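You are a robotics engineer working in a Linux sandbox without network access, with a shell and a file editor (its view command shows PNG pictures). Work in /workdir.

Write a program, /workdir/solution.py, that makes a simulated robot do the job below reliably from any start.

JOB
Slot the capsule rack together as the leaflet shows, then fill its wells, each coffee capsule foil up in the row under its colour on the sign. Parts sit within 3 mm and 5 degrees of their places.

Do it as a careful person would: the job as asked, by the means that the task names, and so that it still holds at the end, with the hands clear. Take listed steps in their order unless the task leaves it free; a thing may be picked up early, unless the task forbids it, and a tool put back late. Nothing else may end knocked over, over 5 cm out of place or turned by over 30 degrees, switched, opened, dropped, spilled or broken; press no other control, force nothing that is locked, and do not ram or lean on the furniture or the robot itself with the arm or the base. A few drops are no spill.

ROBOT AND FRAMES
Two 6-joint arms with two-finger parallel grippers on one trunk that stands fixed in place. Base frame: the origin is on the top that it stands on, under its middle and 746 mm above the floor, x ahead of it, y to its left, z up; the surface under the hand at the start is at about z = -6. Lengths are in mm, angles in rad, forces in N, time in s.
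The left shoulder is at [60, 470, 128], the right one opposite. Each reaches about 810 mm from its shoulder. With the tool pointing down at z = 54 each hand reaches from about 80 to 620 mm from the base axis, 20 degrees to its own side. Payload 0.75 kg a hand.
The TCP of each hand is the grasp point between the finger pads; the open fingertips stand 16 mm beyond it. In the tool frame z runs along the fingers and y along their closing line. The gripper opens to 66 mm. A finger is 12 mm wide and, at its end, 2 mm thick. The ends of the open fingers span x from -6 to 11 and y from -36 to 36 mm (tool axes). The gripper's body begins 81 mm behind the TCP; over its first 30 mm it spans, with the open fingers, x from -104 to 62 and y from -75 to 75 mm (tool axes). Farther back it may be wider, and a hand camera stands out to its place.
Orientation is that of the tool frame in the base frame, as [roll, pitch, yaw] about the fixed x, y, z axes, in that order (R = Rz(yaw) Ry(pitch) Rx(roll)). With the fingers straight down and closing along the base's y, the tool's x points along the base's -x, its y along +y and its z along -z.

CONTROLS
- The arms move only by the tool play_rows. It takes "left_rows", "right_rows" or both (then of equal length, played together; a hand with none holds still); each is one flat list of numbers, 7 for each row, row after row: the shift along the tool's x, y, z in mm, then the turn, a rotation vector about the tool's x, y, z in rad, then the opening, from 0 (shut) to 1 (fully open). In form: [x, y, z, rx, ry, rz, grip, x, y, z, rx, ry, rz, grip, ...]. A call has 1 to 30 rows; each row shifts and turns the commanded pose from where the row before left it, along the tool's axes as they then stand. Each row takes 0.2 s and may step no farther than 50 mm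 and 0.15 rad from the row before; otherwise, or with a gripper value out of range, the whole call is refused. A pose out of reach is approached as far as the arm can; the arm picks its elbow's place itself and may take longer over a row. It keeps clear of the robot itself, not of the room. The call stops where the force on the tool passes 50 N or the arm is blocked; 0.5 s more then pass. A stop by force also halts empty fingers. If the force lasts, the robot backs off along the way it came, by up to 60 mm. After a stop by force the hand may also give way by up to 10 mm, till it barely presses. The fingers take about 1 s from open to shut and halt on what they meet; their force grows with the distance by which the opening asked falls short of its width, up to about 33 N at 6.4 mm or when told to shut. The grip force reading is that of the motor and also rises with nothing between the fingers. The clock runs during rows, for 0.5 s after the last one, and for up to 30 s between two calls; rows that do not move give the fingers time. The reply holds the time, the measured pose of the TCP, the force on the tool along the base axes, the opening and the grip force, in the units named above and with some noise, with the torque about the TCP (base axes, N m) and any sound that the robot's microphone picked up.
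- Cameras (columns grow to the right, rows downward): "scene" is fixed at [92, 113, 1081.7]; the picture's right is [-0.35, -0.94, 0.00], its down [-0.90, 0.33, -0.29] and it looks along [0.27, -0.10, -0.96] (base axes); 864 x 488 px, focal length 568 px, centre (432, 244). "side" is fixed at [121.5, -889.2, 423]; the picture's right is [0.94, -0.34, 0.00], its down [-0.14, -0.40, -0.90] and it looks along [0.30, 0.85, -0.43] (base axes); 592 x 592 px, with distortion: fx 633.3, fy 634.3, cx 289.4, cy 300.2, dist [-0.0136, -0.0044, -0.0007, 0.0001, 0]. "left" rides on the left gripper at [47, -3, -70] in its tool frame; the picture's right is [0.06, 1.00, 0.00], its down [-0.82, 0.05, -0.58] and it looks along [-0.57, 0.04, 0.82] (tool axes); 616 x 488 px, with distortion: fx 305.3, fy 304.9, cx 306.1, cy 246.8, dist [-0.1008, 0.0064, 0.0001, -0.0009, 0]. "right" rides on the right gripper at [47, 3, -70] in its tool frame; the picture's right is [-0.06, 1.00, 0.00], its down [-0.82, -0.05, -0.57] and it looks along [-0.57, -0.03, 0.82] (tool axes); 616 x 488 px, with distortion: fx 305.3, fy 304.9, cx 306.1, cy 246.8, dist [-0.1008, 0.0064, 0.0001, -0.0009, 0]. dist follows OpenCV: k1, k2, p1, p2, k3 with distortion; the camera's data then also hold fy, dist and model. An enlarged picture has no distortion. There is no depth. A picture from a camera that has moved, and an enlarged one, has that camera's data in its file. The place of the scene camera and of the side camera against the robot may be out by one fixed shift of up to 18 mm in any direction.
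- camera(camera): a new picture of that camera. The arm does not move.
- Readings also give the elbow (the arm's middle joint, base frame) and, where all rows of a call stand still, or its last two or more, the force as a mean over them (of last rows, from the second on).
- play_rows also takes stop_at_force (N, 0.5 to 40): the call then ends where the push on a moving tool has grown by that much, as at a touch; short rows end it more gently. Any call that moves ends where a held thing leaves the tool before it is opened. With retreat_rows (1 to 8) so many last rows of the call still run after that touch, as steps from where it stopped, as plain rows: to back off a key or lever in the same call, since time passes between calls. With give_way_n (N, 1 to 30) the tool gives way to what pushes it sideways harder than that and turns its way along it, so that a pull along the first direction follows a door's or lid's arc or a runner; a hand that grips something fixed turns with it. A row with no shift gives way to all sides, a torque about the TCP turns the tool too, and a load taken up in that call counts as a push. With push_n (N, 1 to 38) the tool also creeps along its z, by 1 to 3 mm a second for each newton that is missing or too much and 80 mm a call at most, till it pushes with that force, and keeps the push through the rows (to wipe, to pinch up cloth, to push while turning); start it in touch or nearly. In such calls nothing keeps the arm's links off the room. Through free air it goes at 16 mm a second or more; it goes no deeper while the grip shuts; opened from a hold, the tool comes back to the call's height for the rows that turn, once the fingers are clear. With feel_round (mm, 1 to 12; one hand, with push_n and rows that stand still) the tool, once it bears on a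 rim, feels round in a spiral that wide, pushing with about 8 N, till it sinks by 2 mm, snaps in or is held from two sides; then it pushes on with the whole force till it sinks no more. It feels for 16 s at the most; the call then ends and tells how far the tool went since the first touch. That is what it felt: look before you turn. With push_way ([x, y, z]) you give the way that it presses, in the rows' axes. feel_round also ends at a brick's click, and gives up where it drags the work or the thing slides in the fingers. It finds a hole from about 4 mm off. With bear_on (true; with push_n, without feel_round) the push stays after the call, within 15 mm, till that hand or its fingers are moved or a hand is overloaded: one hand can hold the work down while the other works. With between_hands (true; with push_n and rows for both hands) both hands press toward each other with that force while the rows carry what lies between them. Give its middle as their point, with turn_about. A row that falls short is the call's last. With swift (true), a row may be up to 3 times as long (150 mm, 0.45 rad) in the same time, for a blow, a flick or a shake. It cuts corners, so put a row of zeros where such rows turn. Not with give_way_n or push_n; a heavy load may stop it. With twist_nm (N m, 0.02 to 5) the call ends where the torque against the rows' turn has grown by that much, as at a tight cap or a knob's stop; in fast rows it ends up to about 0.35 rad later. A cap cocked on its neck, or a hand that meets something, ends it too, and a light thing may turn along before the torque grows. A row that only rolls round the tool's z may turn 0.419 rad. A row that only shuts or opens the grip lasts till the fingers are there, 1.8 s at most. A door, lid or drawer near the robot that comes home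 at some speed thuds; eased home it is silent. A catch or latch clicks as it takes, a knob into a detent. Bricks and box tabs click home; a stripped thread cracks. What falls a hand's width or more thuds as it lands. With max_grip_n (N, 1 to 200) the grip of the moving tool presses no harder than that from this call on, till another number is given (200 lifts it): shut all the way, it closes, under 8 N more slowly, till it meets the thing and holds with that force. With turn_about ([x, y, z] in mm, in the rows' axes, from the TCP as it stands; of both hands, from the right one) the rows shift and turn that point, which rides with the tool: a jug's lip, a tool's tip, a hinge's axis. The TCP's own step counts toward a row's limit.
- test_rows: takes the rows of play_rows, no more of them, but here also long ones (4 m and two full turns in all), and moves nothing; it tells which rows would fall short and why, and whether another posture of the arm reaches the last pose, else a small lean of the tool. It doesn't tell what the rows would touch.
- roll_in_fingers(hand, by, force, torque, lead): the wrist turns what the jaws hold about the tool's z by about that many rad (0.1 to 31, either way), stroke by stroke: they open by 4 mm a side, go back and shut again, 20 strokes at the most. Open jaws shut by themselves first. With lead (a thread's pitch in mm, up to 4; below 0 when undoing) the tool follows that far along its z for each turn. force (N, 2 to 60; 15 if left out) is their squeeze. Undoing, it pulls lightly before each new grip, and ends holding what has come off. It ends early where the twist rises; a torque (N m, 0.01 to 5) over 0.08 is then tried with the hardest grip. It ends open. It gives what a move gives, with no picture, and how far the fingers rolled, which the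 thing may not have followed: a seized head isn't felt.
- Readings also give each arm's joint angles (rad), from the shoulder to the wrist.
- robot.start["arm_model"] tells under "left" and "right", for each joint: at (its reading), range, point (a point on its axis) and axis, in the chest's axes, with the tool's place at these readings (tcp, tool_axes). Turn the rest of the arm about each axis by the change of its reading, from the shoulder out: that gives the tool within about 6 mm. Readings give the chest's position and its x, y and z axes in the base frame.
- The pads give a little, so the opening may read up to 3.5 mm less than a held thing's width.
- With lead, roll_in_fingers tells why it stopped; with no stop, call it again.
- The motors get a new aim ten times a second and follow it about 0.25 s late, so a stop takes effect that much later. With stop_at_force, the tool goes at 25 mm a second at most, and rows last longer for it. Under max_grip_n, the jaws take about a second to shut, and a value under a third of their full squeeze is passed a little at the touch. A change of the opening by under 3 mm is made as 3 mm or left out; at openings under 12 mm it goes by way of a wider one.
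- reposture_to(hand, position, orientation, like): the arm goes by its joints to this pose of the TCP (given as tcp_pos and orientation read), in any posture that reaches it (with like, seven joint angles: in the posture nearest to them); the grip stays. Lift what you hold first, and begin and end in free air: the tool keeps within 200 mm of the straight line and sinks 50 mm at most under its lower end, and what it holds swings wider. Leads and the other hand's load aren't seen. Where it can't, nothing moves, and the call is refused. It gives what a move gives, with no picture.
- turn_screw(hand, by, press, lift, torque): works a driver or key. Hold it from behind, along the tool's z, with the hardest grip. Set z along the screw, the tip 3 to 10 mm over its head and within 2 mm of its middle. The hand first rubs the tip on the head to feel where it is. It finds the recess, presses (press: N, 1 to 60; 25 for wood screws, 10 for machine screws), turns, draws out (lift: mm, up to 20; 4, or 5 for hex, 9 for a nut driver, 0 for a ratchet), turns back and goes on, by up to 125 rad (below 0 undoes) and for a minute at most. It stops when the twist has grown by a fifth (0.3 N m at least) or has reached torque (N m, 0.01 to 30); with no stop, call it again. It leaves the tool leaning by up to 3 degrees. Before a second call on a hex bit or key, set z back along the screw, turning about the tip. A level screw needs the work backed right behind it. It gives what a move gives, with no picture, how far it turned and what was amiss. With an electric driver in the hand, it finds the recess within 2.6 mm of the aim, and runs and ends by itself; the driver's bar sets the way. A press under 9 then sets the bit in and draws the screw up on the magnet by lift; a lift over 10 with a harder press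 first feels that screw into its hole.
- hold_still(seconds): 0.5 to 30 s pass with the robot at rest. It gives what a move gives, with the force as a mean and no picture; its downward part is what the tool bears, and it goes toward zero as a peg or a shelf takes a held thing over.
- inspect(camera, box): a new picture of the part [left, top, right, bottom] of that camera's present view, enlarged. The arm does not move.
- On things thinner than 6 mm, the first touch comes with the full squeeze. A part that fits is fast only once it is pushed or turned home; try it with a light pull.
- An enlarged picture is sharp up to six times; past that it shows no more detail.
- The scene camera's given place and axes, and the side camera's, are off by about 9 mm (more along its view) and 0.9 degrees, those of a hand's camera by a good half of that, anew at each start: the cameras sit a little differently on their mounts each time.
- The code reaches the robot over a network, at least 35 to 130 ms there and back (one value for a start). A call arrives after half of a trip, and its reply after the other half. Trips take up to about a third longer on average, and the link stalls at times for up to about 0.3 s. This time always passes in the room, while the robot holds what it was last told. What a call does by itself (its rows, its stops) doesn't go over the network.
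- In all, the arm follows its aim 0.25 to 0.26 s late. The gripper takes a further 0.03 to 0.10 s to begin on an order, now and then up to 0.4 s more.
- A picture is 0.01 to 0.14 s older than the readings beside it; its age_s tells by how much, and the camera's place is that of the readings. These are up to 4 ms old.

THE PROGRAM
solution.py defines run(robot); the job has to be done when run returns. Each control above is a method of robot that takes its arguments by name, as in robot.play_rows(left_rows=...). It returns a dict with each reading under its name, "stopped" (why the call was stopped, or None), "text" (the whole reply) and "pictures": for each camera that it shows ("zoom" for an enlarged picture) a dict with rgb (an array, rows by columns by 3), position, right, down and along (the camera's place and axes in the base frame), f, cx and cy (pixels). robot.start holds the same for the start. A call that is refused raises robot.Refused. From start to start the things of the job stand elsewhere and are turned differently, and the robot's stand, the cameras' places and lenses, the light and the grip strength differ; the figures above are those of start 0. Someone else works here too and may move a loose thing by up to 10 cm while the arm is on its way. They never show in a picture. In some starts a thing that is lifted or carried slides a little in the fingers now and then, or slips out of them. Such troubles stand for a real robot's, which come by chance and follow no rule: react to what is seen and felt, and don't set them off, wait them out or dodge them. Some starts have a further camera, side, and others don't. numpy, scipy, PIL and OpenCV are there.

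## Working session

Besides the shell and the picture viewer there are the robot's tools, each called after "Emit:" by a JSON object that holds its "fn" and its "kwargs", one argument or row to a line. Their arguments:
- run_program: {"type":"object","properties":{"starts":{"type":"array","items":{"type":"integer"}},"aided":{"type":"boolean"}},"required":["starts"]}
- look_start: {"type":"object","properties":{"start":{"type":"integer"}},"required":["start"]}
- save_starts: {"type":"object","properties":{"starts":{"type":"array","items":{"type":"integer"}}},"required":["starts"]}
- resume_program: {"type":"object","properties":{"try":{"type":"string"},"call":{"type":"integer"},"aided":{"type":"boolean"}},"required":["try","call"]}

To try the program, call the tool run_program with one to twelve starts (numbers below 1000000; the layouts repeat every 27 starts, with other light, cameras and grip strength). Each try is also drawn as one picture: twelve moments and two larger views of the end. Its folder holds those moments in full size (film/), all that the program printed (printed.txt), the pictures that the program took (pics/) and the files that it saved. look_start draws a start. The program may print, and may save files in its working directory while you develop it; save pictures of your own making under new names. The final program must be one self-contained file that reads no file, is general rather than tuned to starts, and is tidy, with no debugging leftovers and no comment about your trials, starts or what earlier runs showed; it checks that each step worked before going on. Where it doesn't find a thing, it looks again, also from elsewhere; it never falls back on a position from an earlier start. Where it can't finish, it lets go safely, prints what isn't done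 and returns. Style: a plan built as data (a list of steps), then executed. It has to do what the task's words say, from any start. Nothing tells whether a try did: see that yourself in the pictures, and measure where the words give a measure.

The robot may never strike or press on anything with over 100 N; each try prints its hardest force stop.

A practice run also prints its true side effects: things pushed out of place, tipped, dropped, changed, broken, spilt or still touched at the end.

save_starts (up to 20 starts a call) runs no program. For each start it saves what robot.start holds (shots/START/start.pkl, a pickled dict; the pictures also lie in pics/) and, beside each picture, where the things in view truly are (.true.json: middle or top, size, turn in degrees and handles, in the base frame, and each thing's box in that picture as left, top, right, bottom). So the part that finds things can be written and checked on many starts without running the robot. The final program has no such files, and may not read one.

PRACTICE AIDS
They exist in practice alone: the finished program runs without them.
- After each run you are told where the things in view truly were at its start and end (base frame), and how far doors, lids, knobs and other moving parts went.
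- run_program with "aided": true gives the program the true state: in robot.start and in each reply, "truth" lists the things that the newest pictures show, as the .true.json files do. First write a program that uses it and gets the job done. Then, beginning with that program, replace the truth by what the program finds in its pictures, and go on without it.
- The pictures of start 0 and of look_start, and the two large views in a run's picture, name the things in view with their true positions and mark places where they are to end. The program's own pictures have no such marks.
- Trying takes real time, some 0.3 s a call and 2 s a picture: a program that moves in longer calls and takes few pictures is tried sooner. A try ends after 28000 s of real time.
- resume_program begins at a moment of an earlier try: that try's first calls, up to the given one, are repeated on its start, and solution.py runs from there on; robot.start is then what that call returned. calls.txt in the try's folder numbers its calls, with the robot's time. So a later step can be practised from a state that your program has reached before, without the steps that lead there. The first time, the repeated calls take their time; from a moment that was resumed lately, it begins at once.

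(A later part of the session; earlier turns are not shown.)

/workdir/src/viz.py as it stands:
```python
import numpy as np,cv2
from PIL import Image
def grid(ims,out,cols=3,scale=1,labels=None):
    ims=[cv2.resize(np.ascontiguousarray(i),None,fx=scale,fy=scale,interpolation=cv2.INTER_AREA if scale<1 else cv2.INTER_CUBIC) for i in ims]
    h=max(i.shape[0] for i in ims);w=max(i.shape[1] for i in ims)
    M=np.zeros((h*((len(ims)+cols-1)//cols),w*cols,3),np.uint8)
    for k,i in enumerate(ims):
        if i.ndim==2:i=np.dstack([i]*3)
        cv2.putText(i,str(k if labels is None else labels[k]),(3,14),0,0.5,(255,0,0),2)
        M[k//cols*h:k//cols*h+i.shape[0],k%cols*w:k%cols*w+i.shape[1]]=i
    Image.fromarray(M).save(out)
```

```bash
cd /workdir && head -c 29000 p/h_skills.py
```

```text
# ------------------------------------------------------------------------------------ skills

class Worker:
    """Carries out the steps of the plan."""

    def __init__(self, robot):
        self.world = World(robot)
        self.planner = Planner(self.world)
        self.belief, self.arms = self.world.belief, self.world.arms
        self.done = {"foot": self.world.foot}
        self.current = None

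    def move(self, arm, goal):
        way = self.planner.route(arm, goal)
        if way is None:
            snapshot(self, "noway", (arm, goal))  #DBG
            raise Trouble(f"there is no clear way for the {arm.hand} arm")
        arm.travel(way)

    def rest_posture(self, arm):
        """Out of the scene camera's way; a hand that holds something stays over the table."""
        outward = -0.25 if self.world.held_by(arm) else 0.9
        return tucked([outward if arm.hand == "left" else -outward, 0, 0, 0, 0, 0])

    def park(self, arm):
        if abs(arm.q - self.rest_posture(arm)).max() > 0.15:
            self.move(arm, self.rest_posture(arm))

    def clear_view(self):
        for arm in self.arms:
            arm.rest()
            arm.travel([arm.q - (0, 0.25, 0, 0, 0, 0), tucked(arm.q), self.rest_posture(arm)])

    def survey(self):
        world = self.world
        missing = world.find(world.scene, [world.foot, world.holder])
        world.find_mat()
        for thing in self.search(missing):
            raise Trouble(f"the {thing.name} wasn't found")
        world.find(world.scene, world.parts[len(RACKED):])
        world.as_surveyed = world.photograph(world.scene).image

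    def find_the_rest(self):
        self.search([part for part in self.world.parts if part.parent is None])

    def search(self, things):
        """Finds things with the scene camera, or else with the hand cameras from all over the table.
        Gives those that weren't found."""
        world = self.world
        missing = things and world.find(world.scene, things, fallen=True)
        missing = [thing for thing in things if thing in missing or thing in world.parts and not self.examine(thing)]
        spots = [world.mat.pose() @ shift(x, y) for x in (-260, -60, 130) for y in (-380, -190, 0, 190, 380)]
        spots += [shift(*thing.T[:2, 3], 40) for thing in missing if thing.block]
        while missing and spots:
            spots.sort(key=lambda T: -norm((T - missing[0].pose())[:2, 3]))
            if arm := self.visit(apply(spots.pop(), FOOT.corners[1::2]), (300, 450)):
                missing = world.find(arm.camera, missing, fallen=True)
                self.park(arm)
        return missing

    def visit(self, points, distances):
        """Gives the arm that has brought its camera over these points, or None."""
        arms = self.arms[::1 if points[:, Y].mean() > 0 else -1]
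        return next((arm for arm in arms if self.watch(arm, points, ranges=[distances])), None)

    def examine(self, part):
        """Whether a hand's camera bears out what the scene camera has found."""
        world, T = self.world, part.pose()
        points = apply(T, part.shape.points(30))
        if arm := self.visit(points[points[:, Z] >= points[:, Z].mean()], (190, 330)):
            world.lose(part)
            world.confirm(arm.camera, part, T, fallen=True)
            self.park(arm)
        return part.parent and world.look(world.scene, part) is not False

    def withdraw(self):
        """Takes both hands up and out of the way, with what they still hold."""
        for arm in self.arms:
            arm.rest()
            arm.lead, arm.stalls, part = Lead(arm.hand), 0, self.world.held_by(arm)
            if part and not self.holds(arm):
                self.world.lose(part)
                part = None
            if not part and not arm.opening:
                arm.load = arm.NO_LOAD
                arm.grip(arm.width + 8)
            solids, load = self.planner.obstacles([arm, part]), part and (part.T, part.shape)
            if self.planner.clearance(arm, arm.q[None], arm.width, solids, load)[0] < 8:
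                arm.glide(self.clear_of(arm, arm.tool.pose()), 6)
        for arm in sorted(self.arms, key=lambda arm: -arm.tool.pose()[Z, 3]):
            self.park(arm)

    def take_stock(self):
        """Looks whether everything is where it is thought to be, and finds anew what isn't.
        Gives the steps whose parts have left their seats; those that nothing was built on are to be done again."""
        world = self.world
        self.withdraw()
        if self.current in world.loose or self.current and not self.current.parent:
            world.find(world.scene, [self.current], fallen=True)
        astray = world.missed([world.foot, world.holder, *world.loose], [world.scene])
        for base in (world.foot, world.holder):
            if base in astray:
                world.loosen(base, spread((40, 40, 0), (0, 0, 0.15)))
            things = [thing for thing in world.things if base in thing.lineage()]
            seen = world.measure(world.view(world.scene, things, margin=100 if base in astray else 12))
            astray += [thing for thing in things if seen[thing] is False]
        fitted = {name: part for name, part in self.done.items() if part in world.parts}
        amiss = [name for name, part in fitted.items() if part in astray or not self.sits(part)]
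        for name in amiss:
            log("AMISS", name, fitted[name] in astray, log6(inv(self.seat_of(fitted[name])) @ fitted[name].pose()) * U)  #DBG
            if fitted[name].shape is list(fitted.values())[-1].shape:
                del self.done[name]
        self.search([part for part in world.parts if part not in self.done.values()
                     and (part.parent is None or part in astray or part is self.current and part in world.loose)])
        return amiss

    def last_look(self):
        if amiss := self.take_stock():
            raise Trouble("not in place: " + ", ".join(amiss))

    def recover(self):
        """Gets ready to go on after a trouble; if that came before the work began, all is learnt anew."""
        if "calibration" in self.done:
            self.take_stock()
        else:
            self.__init__(self.world.robot)

    def give_up(self):
        """Puts down what the hands hold, and takes them away."""
        self.withdraw()
        for arm in self.arms:
            if part := self.world.held_by(arm):
                self.put_down(arm, part, self.planner.stopover(part, None))
                self.park(arm)

    def calibrate(self):
        """Each hand looks at the foot and at a part on its side, from postures that differ much."""
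        world, rewind = self.world, self.belief.bookmark()
        world.record = []
        dump(world)  #DBG
        for arm in self.arms:
            shelves = [part for part in world.things if part.shape is SHELF]
            near = min([world.holder] + shelves, key=lambda t: norm(t.pose()[:2, 3] - SHOULDER[arm.hand][:2, 3] - (400, 0)))
            good = 0
            for thing, count in ((world.foot, 6), (near, 2)):
                views = self.planner.vantages(arm, apply(thing.pose(), thing.shape.corners[1::2]), (200, 340))
                most = max((share for _, share in views), default=0)
                views = [q for q, share in views if share >= 0.7 * most]
                chosen = []
                while views and len(chosen) < count:
                    views.sort(key=lambda q: norm((np.array([arm.q, *chosen]) - q) * (2, 2, 2, 1.5, 1.5, 0.6), axis=1).min())
                    chosen.append(views.pop())
                while chosen:
                    chosen.sort(key=lambda q: -abs(q - arm.q).max())
                    way = self.planner.route(arm, chosen.pop(), insist=False)
                    if way is not None:
                        arm.travel(way)
                        good += bool(world.look(arm.camera, thing, margin=45 if good < 2 else 15))
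            self.park(arm)
        cameras = world.replay(rewind)
        if min(cameras.count(arm.camera) for arm in self.arms) < 5:
            raise Trouble("the hands' pictures don't agree")
        world.unpack_holder()
        dump(world)  #DBG

    def watch(self, arm, points, facing=None, extra=(), ranges=((170, 270), (250, 420))):
        """Brings the arm's camera to where it sees these points well; False if there is no such place."""
        arm.opening = arm.FULL_OPENING
        for distances in ranges:
            views = self.planner.vantages(arm, points, distances, facing, extra)
            for q, share in sorted(views, key=lambda view: 0.02 * norm(view[0] - arm.q) - view[1])[:4]:
                way = self.planner.route(arm, q, insist=False) if share > 0.35 else None
                if way is not None:
                    arm.travel(way)
                    return True
        return False

    def read_sign(self):
        sign = self.done["sign"]
        spots = np.array([np.linspace(p.mean(0) - (18, 0, 0), p.mean(0) + (18, 0, 0), 12) for p in PATCHES])
        for arm in self.arms:
            if self.watch(arm, apply(sign.pose(), np.vstack(spots)), -sign.pose()[:3, Y]):
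                picture = self.world.photograph(arm.camera, apply(sign.pose(), 1.2 * SIGN.corners))
                self.world.measure([(picture, sign)])
                colours = [picture.flavour(apply(inv(arm.camera.pose()) @ sign.pose(), row)) for row in spots]
                log("sign", colours)  #DBG
                if set(colours) == set(HUES):
                    return colours
                self.park(arm)
        raise Trouble("the sign couldn't be read")

    def clear_of(self, arm, T):
        """The pose in the clear from which the tool goes straight to T, or to which it leaves."""
        part = self.world.held_by(arm)
        out = self.planner.way_out(arm, T, arm.grasp.opening if part else arm.opening,
                                   self.planner.obstacles([part, *self.arms]), part and (part.T, part.shape))
        return shift(z=30) @ T if out is None else out

    def holds(self, arm):
        return abs(arm.width - arm.grasp.width) < 2.5 + 0.12 * arm.grasp.width

    def close_on(self, arm, part, grasp):
        arm.grasp = grasp
        arm.grip(0, max_grip_n=grasp.force)
        if not self.holds(arm):
            arm.grip(grasp.opening)
            raise Trouble(f"the fingers missed the {part.name}")
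        on_part = adjoint(grasp.T)
        self.world.loosen(part, on_part @ spread((0.7, 1.2, 0.5), (0.02, 0.02, 0.015)) @ on_part.T)
        self.belief.attach(part, arm.tool)
        arm.load = (HANDLING[part.shape].mass, part.T[:3, 3])

    def let_go(self, arm, part, support):
        self.belief.attach(part, support)
        arm.load = arm.NO_LOAD
        arm.grip(min(arm.grasp.opening, arm.grasp.width + 10))
        self.world.loosen(part, spread(1, (0.03, 0.03 if part.shape is CAPSULE else 0.01, 0.01)))

    def pick(self, arm, part, grasp):
        """Takes the part up; if it turns out to lie otherwise than was planned for, the hand stays above it."""
        log("PICK", arm.hand, part.name, log6(grasp.T @ DOWN) * U, "at", part.pose()[:3, 3])  #DBG
        world, planned = self.world, part.pose() @ grasp.T

        def target():
            if not world.look(arm.camera, part):
                raise Trouble(f"the {part.name} isn't where it was")
            return part.pose() @ grasp.T

        self.park(world.other(arm))
        arm.opening = grasp.opening
        start = self.clear_of(arm, planned)
        self.move(arm, arm.joints_for(start))
        near = [t for t in world.loose if t is not part and t.shape.distance((inv(t.pose()) @ planned)[None, :3, 3]) < 130]
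        for thing in world.missed(near, [world.scene, arm.camera]):
            raise Trouble(f"the {thing.name} isn't where it was")
        world.loosen(part, world.play(part))
        T = target()
        if length_of((T - planned) @ shift(z=-60)) > 7:
            return
        back = unit((start - planned)[:3, 3])
        over = shift(*back * min(length_of(start - planned), (14 if part.shape in (SHELF, CAPSULE) else 26) / back[Z]))
        arm.glide(over @ T)
        T, tolerance = target(), np.array([1.2, 1, 1.2, 0.03, 0.03, 0.02])
        arm.steer(arm.tool, over @ T, 1.5 * tolerance, 3)
        arm.glide(shift(*2 * back) @ T, 6)
        arm.steer(arm.tool, T, tolerance, 5)
        self.close_on(arm, part, grasp)
        if grasp.force == BY_THE_POST.force:
            self.hoist(arm, part)
        arm.glide(self.clear_of(arm, arm.tool.pose()), 6)
        self.check_hold(arm, part)

    def hoist(self, arm, side):
        """Stands a fallen side up on its lower edge, by its post, which turns between the lightly shut fingers."""
        T, tool, edge = side.pose(), arm.tool.pose(), shift(z=SIDE.bounds[0, Z])
        upright = T @ edge @ turn(X, np.linspace(0, -np.arctan2(T[Z, Y], T[Z, Z]), 28)) @ inv(edge)
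        grip = apply(inv(side.T), (2.5, 0, 12))
        arc = apply(upright, grip) - apply(T, grip)
        solids = self.planner.obstacles([side, arm])
        for share in (1, 0.6, 0.3, 0):
            postures = arm.joints_for(shift(*(arc * (share, share, 1)).T) @ tool)
            if leeway(postures).min() > 0 and self.planner.clearance(arm, postures[3:], arm.width, solids).min() > 5:
                break
        arm.follow(np.clip(postures, Q_LOW, Q_HIGH), free=False)
        arm.grip(0, max_grip_n=HANDLING[SIDE].force)
        side.T = inv(shift(*arc[-1]) @ tool) @ upright[-1]
        self.world.loosen(side, 25 * self.world.play(side))

    def check_hold(self, arm, part, cameras=()):
        """Sees how the part sits in the fingers, between which it may have slid or turned."""
        if not self.holds(arm):
            raise Trouble(f"the {part.name} has left the fingers")
        world = self.world
        sights = [sight for camera in cameras or [arm.camera] for sight in world.view(camera, [part])]
        world.loosen(part, world.play(part))
        if world.measure(sights)[part] is False and not world.find_in_hand(part, sights + world.view(world.scene, [part], margin=80)):
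            raise Trouble(f"the {part.name} isn't seen in the fingers")
        log("   in hand", log6(inv(arm.grasp.T) @ inv(part.T)) * U, arm.width)  #DBG

    def aim(self, arm, part, T):
        """Of the turns that leave the part's looks as they are, the one that suits the arm best at T."""
        found = shared_grasp(Holds(self.planner, arm, part, T, as_held=True))
        if not found:
            raise Trouble(f"the {arm.hand} arm can't bring the {part.name} to its place")
        return found[1].T @ part.T

    def carry(self, arm, part, T, step=6, **options):
        """Takes the held part straight to T."""
        if leeway(arm.joints_for(T @ inv(part.T))) < -0.04:
            raise Trouble(f"the {part.name} has turned too far in the fingers")
        arm.glide(T @ inv(part.T), step, **options)

    def lower(self, arm, part, T):
        """Lowers the held part toward T, a few millimetres at a time, until something bears it."""
        height = np.inf
        while height - (height := (part.pose() - T)[Z, 3]) > 2 and height > 0.3:
            self.carry(arm, part, shift(z=max(height - 8, -3)) @ T, 20, free=False)

    def put_down(self, arm, part, move):
        if not move:
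            raise Trouble(f"there is no place to put the {part.name} down")
        log("PUT", arm.hand, part.name, move.place[:3, 3])  #DBG
        place = move.place @ self.aim(arm, part, move.place)
        self.move(arm, arm.joints_for(self.clear_of(arm, place @ inv(part.T))))
        self.check_hold(arm, part)
        self.carry(arm, part, shift(z=6) @ place)
        arm.steer(part, shift(z=4) @ place, np.array([3, 3, 2, 0.02, 0.01, 0.1]), 3)
        self.lower(arm, part, shift(z=-1) @ place)
        self.let_go(arm, part, self.world.ground)
        arm.glide(self.clear_of(arm, arm.tool.pose()), 6)
        self.world.look(arm.camera, part)

    def hand_over(self, giver, part, move):
        log("HANDOVER", giver.hand, part.name, log6(move.handover.T @ DOWN) * U, log6(move.place) * U)  #DBG
        taker, grasp = self.world.other(giver), move.handover
        self.park(taker)
        self.move(giver, giver.joints_for(move.place @ inv(part.T)))
        self.check_hold(giver, part)
        self.world.look(self.world.scene, part)
        taker.opening = grasp.opening
        self.move(taker, taker.joints_for(part.pose() @ grasp.T @ shift(z=-60)))
        for back in (30, 0):
            self.world.look(taker.camera, part)
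            T = part.pose() @ grasp.T @ shift(z=-back)
            taker.glide(T, 8)
            taker.steer(taker.tool, T, np.array([1.5, 1, 1.5, 0.03, 0.04, 0.02]), 4)
        self.close_on(taker, part, grasp)
        giver.load = giver.NO_LOAD
        giver.grip(giver.grasp.opening)
        giver.glide(giver.tool.pose() @ shift(z=-60), 10)
        self.park(giver)
        self.check_hold(taker, part)

    def seat_of(self, part):
        """The part's place on what bears it; one that spans the sides follows them where they stand a little off."""
        T = part.guides[0].pose() @ part.seat
        if len(part.guides) == 1:
            return T
        left, right = (apply(inv(T) @ side.pose() @ inv(self.seat_of(side)) @ T, (x, 0, 0))
                       for side, x in zip(part.guides[1:], (-SPAN, SPAN)))
        return T @ shift(*(left + right)[:2] / 2) @ turn(Z, (right - left)[Y] / (2 * SPAN))

    def proud(self, part):
        """How high the higher end of the part stands over its seat."""
        error = inv(self.seat_of(part)) @ part.pose()
        return apply(error, part.shape.bounds * (1, 0, 0))[:, Z].max()

    def sits(self, part, lenience=1.0):
        """Whether the part is at its place, and all the way down."""
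        error = inv(part.guides[0].pose() @ part.seat) @ part.pose()
        return max(norm(error[:2, 3]) / 3, self.proud(part) / 3, np.degrees(np.arccos(min(error[Z, Z], 1))) / 5) < lenience

    def ease_in(self, arm, part, T, entry, cameras):
        """Takes the held part past a height over its seat T at which it enters a guide. Where it catches,
        it is rubbed about under a light push, ever wider. False if that doesn't help."""
        sole = Node("sole", part, shift(z=part.shape.bounds[0, Z]))
        arm.steer(sole, shift(z=entry) @ T @ sole.T, HANDLING[part.shape].tolerance, 7, hover=4)
        # The first millimetres are made by the shoulder alone, as that lands the truest.
        dip = (entry - 3 + (T - part.pose())[Z, 3]) / arm.motions(sole)[Z, 1]
        arm.follow([arm.q + (0, dip, 0, 0, 0, 0)], free=False)
        log("   dip", log6(inv(T @ sole.T) @ sole.pose()) * U)  #DBG
        x, y, yaw = np.sin(np.outer((3, 2, 4), np.linspace(0, 2 * np.pi, 30)))
        for rub in [I4[None]] + [shift(reach * x, reach * y) @ turn(Z, reach * yaw / SPAN) for reach in (1.5, 3.5)]:
            height = min(entry - 5, (part.pose() - T)[Z, 3])
            arm.follow(arm.joints_for(shift(z=height) @ T @ rub @ inv(part.T)), free=False)
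            self.check_hold(arm, part, cameras)
            log("   rub", len(rub), log6(inv(T @ sole.T) @ sole.pose()) * U, "proud %.1f" % (self.proud(part) - entry))  #DBG
            if self.proud(part) < entry - 2:
                return True
        return False

    def insert(self, arm, part):
        """Lowers the held part into its seat, watching it against the parts that guide it."""
        log("INSERT", arm.hand, part.name)  #DBG
        world, entries, helper = self.world, HANDLING[part.shape].entries, self.world.other(arm)
        symmetry = self.aim(arm, part, self.seat_of(part))
        cameras = [arm.camera]

        def goal(height=0):
            if "bias" in OPT and world.carrier(part): return shift(z=height) @ self.seat_of(part) @ exp6(OPT["bias"]) @ symmetry  #DBG
            return shift(z=height) @ self.seat_of(part) @ symmetry

        def observe():
            sights = world.view(world.scene, [world.foot, part], [world.foot, *part.guides])
            for camera in cameras:
                sights += world.view(camera, [part], part.guides, margin=30)
            seen = world.measure(sights)
            log("   off", log6(inv(self.seat_of(part) @ symmetry) @ part.pose()) * U)  #DBG
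            for thing in (*part.guides, part):
                if seen[thing] is False:
                    raise Trouble(f"the {thing.name} isn't where it should be")

        self.park(helper)
        high = self.clear_of(arm, goal() @ inv(part.T))
        lane = self.planner.lane(arm, goal(entries[0] + 9) @ inv(part.T), high)
        self.move(arm, arm.joints_for(lane @ high))
        if part.shape is not CAPSULE:
            rim = part.shape.points(22)
            rim = apply(goal(entries[0] + 3), rim[rim[:, Z] < rim[:, Z].min() + 1])
            if self.watch(helper, rim, extra=arm.solids(arm.joints_for(goal() @ inv(part.T)))):
                cameras.insert(0, helper.camera)
        self.check_hold(arm, part, cameras)
        observe()
        self.carry(arm, part, lane @ goal(entries[0] + 9))
        for _ in range(5):
            self.carry(arm, part, goal(entries[0] + 7), 20)
            world.loosen(part, world.play(part) / 9)
            observe()
            if all(self.ease_in(arm, part, goal(), entry, cameras) for entry in entries):
                self.lower(arm, part, goal())
            for thing in (part, *part.guides):
                world.loosen(thing, world.play(thing) / (9 if thing is world.foot else 2))
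            observe()
            if self.sits(part, lenience=1.5):
                break
            log("AGAIN")  #DBG
            self.carry(arm, part, goal(entries[0] + 10), 4)
            self.check_hold(arm, part, cameras)
        else:
            raise Trouble(f"the {part.name} doesn't go in")
        self.let_go(arm, part, part.guides[0])
        self.belief.update(part.parent, part, inv(part.parent.pose()) @ goal(), np.linalg.inv(2 * world.play(part)))
        arm.glide(self.clear_of(arm, arm.tool.pose()), 6)
        observe()
        if not self.sits(part):
            raise Trouble(f"the {part.name} hasn't stayed in its seat")

    def bring(self, part):
        """Takes the part to its seat, by way of a stopover or of the other hand where one arm can't."""
        planner = self.planner
        for _ in range(10):
            carrier, seat = self.world.carrier(part), self.seat_of(part)
            move = (planner.direct(part, seat) or planner.stopover(part, seat) or planner.hoist(part)
                    or planner.handover(part, seat) or planner.handover(part, None))
            if not move:
                break
            if not carrier:
                self.pick(move.arm, part, move.grasp)
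            elif move.handover:
                self.hand_over(carrier, part, move)
            elif move.place is not None:
                self.put_down(carrier, part, move)
            else:
                return self.insert(carrier, part)
        raise Trouble(f"no way was found to bring the {part.name} to its place")

    def fit(self, shape, seat, guides, column=None):
        """Fits a part of this shape; its seat is given on the first guide. A capsule has its column's colour."""
        guides = [self.done[name] for name in guides]
        colour, T = None if column is None else self.done["reading the sign"][column], guides[0].pose() @ seat
        free = [part for part in self.world.things
                if part.shape is shape and part.colour == colour and part not in self.done.values()]
        free = [part for part in free if length_of(part.pose() - T) < 25] or free
        if not free:
            raise Trouble("no such part was found")
        if self.current not in free:
            self.current = min(free, key=lambda part: (move.cost if (move := self.planner.direct(part, T)) else 99)
                               + length_of(part.pose() - T) / 300)
        self.current.seat, self.current.guides = seat, guides
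        self.bring(self.current)
        return self.current
```

```bash
cd /workdir && tail -c +29001 p/h_skills.py; cat p/i_plan.py p/z_dbg.py
```

```text
# -------------------------------------------------------------------------------------- plan

Step = collections.namedtuple("Step", "name action arguments", defaults=[()])
ATTEMPTS = 7


def make_plan():
    """The leaflet's steps. A part is given by its shape, its seat, and the parts that bear and guide it."""
    level, frame = 77.0, ("foot", "left side", "right side")
    rows = list(zip(("top", "second", "third", "bottom"), PINS[::-1], TREADS[::-1]))
    return [
        Step("clearing the view", Worker.clear_view),
        Step("survey", Worker.survey),
        Step("calibration", Worker.calibrate),
        Step("finding the rest", Worker.find_the_rest),
        Step("left side", Worker.fit, (SIDE, shift(-SPAN, 0, level) @ turn(Z, np.pi / 2), ["foot"])),
        Step("right side", Worker.fit, (SIDE, shift(SPAN, 0, level) @ turn(Z, np.pi / 2), ["foot"])),
        Step("rail", Worker.fit, (RAIL, shift(0, RAIL_SLOT, level - 14), frame)),
        Step("sign", Worker.fit, (SIGN, shift(0, SIGN_SLOT, level + 79), frame)),
        *(Step(f"{row} shelf", Worker.fit, (SHELF, shift(0, y, level + z + 8.5), frame)) for row, y, z in rows),
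        Step("reading the sign", Worker.read_sign),
        *(Step(f"capsule {k + 1} of the {row} shelf", Worker.fit, (CAPSULE, shift(x, 0, 20 - WELL_DEPTH), [f"{row} shelf"], k))
          for row, _, _ in rows for k, x in enumerate(WELLS)),
        Step("last look", Worker.last_look),
    ]


def run(robot):
    robot = Counted(robot)  #DBG
    worker, plan, failures, troubled = Worker(robot), make_plan(), collections.Counter(), False
    if "from" in OPT: worker, troubled = restore(OPT["from"][0] + "/s/%s.pkl" % OPT["from"][1], robot)  #DBG
    while (left := [step for step in plan if step.name not in worker.done]) and failures[left[0].name] < ATTEMPTS:
        name, action, arguments = left[0]
        k = [s.name for s in plan].index(name); tag = "%d_%d%s" % (k, failures[name], "r" * troubled)  #DBG
        DBG["step"] = k; DBG["worker"] = worker  #DBG
        if k >= OPT.get("steps", 99): flush(); return  #DBG
        log("=====", tag, name, "cpu %.0f" % time.process_time(), "calls", robot.calls); snapshot(worker, tag, troubled)  #DBG
        try:
            if troubled:
                worker.recover()
            else:
                worker.done[name] = action(worker, *arguments)
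            troubled = False
        except (Trouble, robot.Refused) as trouble:
            print(f"{name}: {trouble}")
            if failures[name] >= OPT.get("fails", 99): log("TROUBLE", trouble); flush(); return  #DBG
            log("TROUBLE", trouble)  #DBG
            failures[name] += 1
            troubled = True
    flush()  #DBG
    if left and "calibration" in worker.done:
        try:
            worker.give_up()
        except (Trouble, robot.Refused) as trouble:
            print(trouble)
    if "drop" in OPT: return  #DBG
    print("Not done: " + ", ".join(step.name for step in left) if left else "The rack is built and filled.")
import os, pickle, time
np.set_printoptions(precision=1, suppress=True, linewidth=200)
U = np.array([1, 1, 1, 1e3, 1e3, 1e3])
DBG = dict(f=None, n=0, pics=[], t=0.0, dir=None, save=True)
def _p(name):
    if DBG['dir'] is None: DBG['dir'] = os.getcwd()
    return os.path.join(DBG['dir'], name)
def log(*a):
    if not DBG['save']:
        if DBG.get('echo'): print(*a)
        return
    with open(_p('log.txt'), 'a') as f: print('%6.1f' % DBG['t'], *a, file=f)
def trace(arm, target, before, told, free, n):
    DBG['t'] = arm.reply['time']
    if not DBG['save']: return
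    extra = [l for l in arm.reply['text'].split('\n') if not l.startswith(('time', 'left', 'right', 'chest'))]
    if extra: log('TEXT', extra)
    with open(_p('trace.pkl'), 'ab') as f: pickle.dump((DBG['t'], arm.hand, target, before, arm.q, told - arm.joints.reading, arm.ways, free, n, arm.load, arm.width, arm.reply[arm.hand + '_force']), f)
def flush():
    for pic in DBG['pics'] if DBG['save'] else ():
        os.makedirs(_p('o'), exist_ok=True)
        cv2.imwrite(_p('o/%03d.jpg' % pic.n), pic.img[..., ::-1], [cv2.IMWRITE_JPEG_QUALITY, 92, cv2.IMWRITE_JPEG_SAMPLING_FACTOR, 0x111111])
    DBG['pics'] = []; DBG['used'] = False
def shot(pic, data):
    if DBG.get('used'): flush()
    DBG['n'] += 1; pic.n = DBG['n']; pic.img = np.array(data['rgb']).copy(); DBG['pics'].append(pic)
    return pic
def seen(world, pic, thing, fit):
    DBG['used'] = True
    if not fit.count: return
    ok = hasattr(fit, 'jump')
    log('     #%d' % getattr(pic, 'n', 0), pic.camera.name, thing.name, '%.2f/%d' % (fit.score, fit.count), *([fit.jump * U, '%.0f' % fit.surprise + '!' * int(fit.surprise > 30)] if ok else ['REJECT']))
    if not hasattr(pic, 'img'): return
    back = inv(pic.camera.pose())
    P = pic.visible(thing.shape, fit.T, [(back @ T, s) for T, s in world.solids([thing]) if s is not HAND_BODY or norm((back @ T)[:3, 3]) > 120], 3)[0]
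    for u in pic.pixels(apply(fit.T, P)).astype(int): pic.img[u[1], u[0]] = (0, 255, 0) if ok else (255, 0, 0)
import json
OPT = json.load(open('/workdir/opt.json'))
cv2.setNumThreads(1)
def dump(world):
    for a in world.arms: log('CAL', a.hand, a.joints.offset * 1e3, log6(inv(HAND_CAMERA[a.hand]) @ a.camera.T) * U, log6(a.joints.parent.T) * U)
    if DBG['save']: pickle.dump({t.name: t.pose() for t in world.things + [world.mat]}, open(_p('layout.pkl'), 'wb'))
def snapshot(worker, tag, extra=None):
    if not DBG['save']: return
    names = {id(v): k for k, v in globals().items() if isinstance(v, Shape) or (isinstance(v, type) and v.__module__ == Shape.__module__)}
    names[id(worker.world.robot)] = '@robot'
    class P(pickle.Pickler):
        def persistent_id(s, o): return '@none' if isinstance(o, Picture) else names.get(id(o))
    os.makedirs(_p('s'), exist_ok=True)
    with open(_p('s/%s.pkl' % tag), 'wb') as f: P(f).dump((worker, extra))
def restore(path, robot=None):
    class L(pickle.Unpickler):
        def persistent_load(s, k): return robot if k == '@robot' else None if k == '@none' else globals()[k]
    return L(open(path, 'rb')).load()
class Counted:
    def __init__(s, robot): s.robot = robot; s.start = robot.start; s.Refused = robot.Refused; s.calls = 0
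    def __getattr__(s, k):
        f = getattr(s.robot, k)
        def g(**a):
            s.calls += 1
            return f(**a)
        return g
def chaos(arm, postures):
    if 'drop' not in OPT or not arm.load[0]: return
    if 'rng' not in DBG:
        r = DBG['rng'] = np.random.default_rng(int(abs(sum(arm.robot.start['left_tcp_pos'])) / 10) + OPT.get('seed', 0))
        DBG['drops'] = [r.choice(g) for g in OPT['drop']]
    if DBG['step'] not in DBG['drops']: return
    DBG['drops'].remove(DBG['step'])
    if OPT.get('free'):
        wk = DBG['worker']; part = wk.current; r = DBG['rng']; L = wk.planner.free_places(part)[:40]
        for i in r.permutation(len(L)):
            q = arm.joints_for(shift(z=OPT['free']) @ L[i] @ turn(X, r.choice([-.3, .3])) @ inv(part.T))
            if leeway(q) > 0 and (way := wk.planner.route(arm, q)) is not None: arm.travel(way); postures = [arm.q]; break
    z = forward(arm.hand, np.array(postures))[:, 2, 3]
    k = DBG['rng'].choice(np.flatnonzero(z < z.min() + OPT.get('high', 60)))
    arm.follow(postures[:k + 1]); log('CHAOS', arm.tool.pose()[:3, 3])
    arm.opening = min(arm.width + 8, 66); arm.send_rows([None] * 5); arm.grip(0)
    raise Trouble('dropped on purpose')
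```

```bash
cd /workdir && grep -n "TROUBLE\|CHAOS" runs/020_start14/log.txt runs/020_start15/log.txt runs/020_start23/log.txt | cut -c1-150; sed -n 1,80p src/dbg.py | grep -n "def " 
```

```text
runs/020_start14/log.txt:468: 514.2 CHAOS [ 252.2 -244.    76.1]
runs/020_start14/log.txt:470: 514.2 TROUBLE dropped on purpose
runs/020_start14/log.txt:578: 643.0 TROUBLE the right arm did not get where it was sent
runs/020_start14/log.txt:597: 682.9 TROUBLE the right arm did not get where it was sent
runs/020_start14/log.txt:617: 719.5 TROUBLE the right arm did not get where it was sent
runs/020_start14/log.txt:636: 756.0 TROUBLE the right arm did not get where it was sent
runs/020_start15/log.txt:412: 456.2 CHAOS [184.7 258.5 117. ]
runs/020_start15/log.txt:414: 456.2 TROUBLE dropped on purpose
runs/020_start15/log.txt:451: 522.9 TROUBLE the right arm did not get where it was sent
runs/020_start15/log.txt:472: 561.3 TROUBLE the fingers missed the shelf 4
runs/020_start15/log.txt:490: 605.8 TROUBLE the right arm did not get where it was sent
runs/020_start23/log.txt:446: 419.9 CHAOS [161.9 293.9  95.8]
runs/020_start23/log.txt:448: 419.9 TROUBLE dropped on purpose
runs/020_start23/log.txt:488: 475.9 TROUBLE the fingers missed the shelf 1
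runs/020_start23/log.txt:507: 514.5 TROUBLE the right arm did not get where it was sent
runs/020_start23/log.txt:525: 552.0 TROUBLE the right arm did not get where it was sent
8:def campose(p):
10:def paint(img,pic,shape,T,solids=(),col=(0,255,0),k=1):
14:def data(s,r='007'): return pickle.load(open(f'/workdir/runs/{r}_start{s}/data.pkl','rb'))
15:def shapefit(model,g,views,sigs=(4,3,2,1.5,1,1,.7,.7),prior=3.0):
34:def truths(S):
38:def own(h,w=66): return [(inv(HAND_CAMERA[h]),fingers(w)[0]),(inv(HAND_CAMERA[h]),fingers(max(w-10,0))[0])]
40:def loadpic(run,n):
44:def sheet(run,ns,cols=3,w=432,out='/tmp/a.png'):
52:def loadtrace(run):
57:def forces(run,lo=0,hi=1e9,thr=22):
```

```bash
cd /workdir && ./lg 020_start14 600 690; ./lg 020_start15 490 565;  ./lg 020_start23 450 520; sed -n 52,70p src/dbg.py
```

```text
 613.6 present {}
 615.2 steer 0 [-0.5 0.3 0.3 2.3 -1.3 -1.4]
 617.6 steer 1 [-0. 0.2 0.4 -5.8 -8.7 2.9]
 617.6 grip 0 -> 49.3 32.9 None
 621.2 in hand [0.7 0.4 1.4 7.3 12.5 3.2] 49.3
 621.2 HANDOVER left shelf 4 [30. -5.4 17.3 137. 137. -1566.4] [ 274.8 92.2 252.3 -238.9 2089.8 -1244.9]
 626.4 in hand [0.5 0.4 1.8 6.9 9.5 3.1] 49.3
 638.6 steer 1 [-0.4 0.3 0.3 -7.9 -0.9 2.9]
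 643.0 TROUBLE the right arm did not get where it was sent
 643.0 ===== 11_1r bottom shelf cpu 45 calls 454
 665.5 present {'foot': [97], 'holder': [69], 'purple c 1': [99], 'purple c 2': [], 'purple c 3': [96], 'purple c 4': [], 'orange c 1': [93], 'orange 
 665.5 ===== 11_1 bottom shelf cpu 45 calls 465
 665.5 HANDOVER left shelf 4 [30. -5.4 17.3 137. 137. -1566.4] [ 361.8 5.3 331.2 1331.6 -1070.5 1152.7]
 671.2 in hand [-0.2 0.3 2. 9.9 37.4 4.3] 49.3
 676.6 #225 right shelf 4 0.42/260 REJECT
 678.5 steer 0 [0.2 0.8 -0.6 2. 2.1 -4.4]
 682.9 TROUBLE the right arm did not get where it was sent
 682.9 ===== 11_2r bottom shelf cpu 46 calls 476
 490.9 present {}
 492.6 steer 0 [-0.1 0.2 0.4 4. 4.3 -6.4]
 495.8 steer 2 [-0.8 0.1 0.4 9.9 11.9 -1.8]
 495.8 grip 0 -> 49.6 26.0 None
 499.2 in hand [0.1 -1.3 -1. 1.6 -1.9 5.6] 49.6
 499.2 HANDOVER left shelf 4 [30. 2.5 17. 0. -0. 1570.8] [ 214.1 55.2 180.6 -1123.1 1364.4 -2241.7]
 509.4 in hand [1.1 -1.2 -0.8 -9.1 52.1 -14.8] 49.6
 518.6 steer 2 [0.6 -0.3 -0.2 1.5 4.4 -2.5]
 518.6 #177 right shelf 4 0.38/374 REJECT
 522.9 TROUBLE the right arm did not get where it was sent
 522.9 ===== 9_2r second shelf cpu 50 calls 364
 543.5 present {'foot': [78], 'holder': [72], 'shelf 1': [81], 'shelf 2': [76], 'purple c 1': [92], 'purple c 2': [88], 'purple c 3': [96], 'purple c 
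 543.5 ===== 9_2 second shelf cpu 50 calls 375
 543.5 HANDOVER left shelf 4 [30. 2.5 17. 0. -0. 1570.8] [ 219.1 -105.4 236.1 485.7 -1269.7 601.8]
 549.4 in hand [1.9 -0.1 1. -4.9 5.2 -8.5] 49.6
 557.9 steer 0 [-0.6 -0.3 0.6 5.4 -1.3 3.7]
 561.3 steer 2 [0.8 -0.2 0.5 1.6 8.2 -4.6]
 561.3 grip 0 -> 0.0 20.1 None
 561.3 grip 40 -> 39.7 0.0 None
 561.3 TROUBLE the fingers missed the shelf 4
 561.3 ===== 9_3r second shelf cpu 51 calls 387
 450.0 present {}
 451.2 steer 0 [-0.4 0.2 -1. 2.8 -3. 1.9]
 453.1 steer 1 [0. -0.9 -0.1 0.7 1.8 -2.]
 453.1 grip 0 -> 49.6 21.8 None
 456.6 in hand [-0.8 0.2 0.6 13.2 6. 9.6] 49.6
 456.6 HANDOVER left shelf 1 [30. -10.7 16.2 410.4 410.4 -1531.6] [ 376.6 30.8 262.7 -145.2 -2401.3 1992.3]
 461.3 in hand [0.4 0. 0.4 11.2 2.7 9.6] 49.6
 471.1 steer 2 [-0.1 -0.1 0. -8.2 3.6 -0.6]
 475.9 steer 3 [-1.2 2. 1. -8.4 -2.7 -6.2]
 475.9 grip 0 -> 0.0 17.7 None
 475.9 grip 40 -> 40.1 0.1 None
 475.9 TROUBLE the fingers missed the shelf 1
 475.9 ===== 9_2r second shelf cpu 33 calls 389
 496.3 present {'foot': [97], 'holder': [76], 'shelf 2': [80], 'shelf 3': [86], 'purple c 1': [87], 'purple c 2': [97], 'purple c 3': [96], 'purple c 
 496.3 ===== 9_2 second shelf cpu 34 calls 398
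 496.3 HANDOVER left shelf 1 [30. -10.7 16.2 410.4 410.4 -1531.6] [ 321.8 34.8 208.9 394.6 -2383.1 1920.6]
 501.1 MOVED ['shelf 1'] 7.5 ['shelf 1 0.43/266 10']
 501.1 in hand [-0.5 0.1 -4.4 17.5 -29. 5.4] 49.4
 510.4 steer 1 [1.2 -0. 0.1 0.9 6.4 0.9]
 514.5 TROUBLE the right arm did not get where it was sent
 514.5 ===== 9_3r second shelf cpu 34 calls 410
def loadtrace(run):
    f=open(f'/workdir/runs/{run}/trace.pkl','rb');L=[]
    while True:
        try:L.append(pickle.load(f))
        except EOFError:return L
def forces(run,lo=0,hi=1e9,thr=22):
    for t,h,tg,b,q,lead,ways,free,n,load,w,F in loadtrace(run):
        if lo<=t<=hi and (norm(F)>thr or (free and abs(q-tg).max()>.03)):print('%.1f'%t,h,'free' if free else 'contact','err',((q-tg)*1e3).round(),'F',F,'tcp',forward(h,q)[:3,3].round())
```

```bash
cd /workdir && ./lg 020_start14 621 645 all | grep "#"; ./lg 020_start23 456 476 all | grep "#";  ./lg 020_start15 499 523 all | grep "#"
```

```text
 621.2 #215 left shelf 4 0.94/177 [0.3 1.1 -0.3 -2.6 -1. -6.5] 1
 626.4 #216 left shelf 4 0.82/178 [-0.2 0. -0.4 -0.4 -3. 0.1] 0
 626.4 #217 scene shelf 4 0.76/357 [-1.4 0.3 -1.1 10.1 -0.7 2.2] 5
 635.7 #218 right shelf 4 0.51/254 [0.1 0.1 0.1 -1.7 -1.9 1.2] 0
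 638.6 #219 right shelf 4 0.54/321 [-0.1 -0.1 -0. -1.3 -0.6 1.3] 0
 456.6 #185 left shelf 1 0.84/279 [0.4 0.3 -0.2 -14.9 -9.8 -4.1] 1
 461.3 #186 left shelf 1 0.82/274 [-1.1 0.3 0.5 1.9 3.3 -0.] 2
 461.3 #187 scene shelf 1 0.76/332 [0.7 0.6 -0.6 0.7 -0.2 -0.3] 2
 467.9 #188 right shelf 1 0.45/317 [0.6 -1. -0.5 -1.9 -5.4 0.5] 3
 471.1 #189 right shelf 1 0.43/270 [-0. -0.2 0.1 -0.6 -2.2 1.9] 1
 499.2 #173 left shelf 4 0.55/250 [0. 0.9 0.5 -5.7 -12.2 -6.1] 1
 509.4 #174 left shelf 4 0.65/245 [-1.8 -0.4 -0.9 2.8 -53.1 22.4] 9
 509.4 #175 scene shelf 4 0.54/411 [0.3 -1.3 -2.5 -4.9 16.1 -9.3] 13
 515.2 #176 right shelf 4 0.52/352 [0.4 0.2 -0.5 -0.9 -1.3 -1.1] 1
 518.6 #177 right shelf 4 0.38/374 REJECT
```

```bash
cd /workdir && ./sh 020_start14 217 218 219 020_start23:187 020_start23:188 020_start23:189 020_start15:173 020_start15:175 020_start15:176
```

```text
(no output)
```

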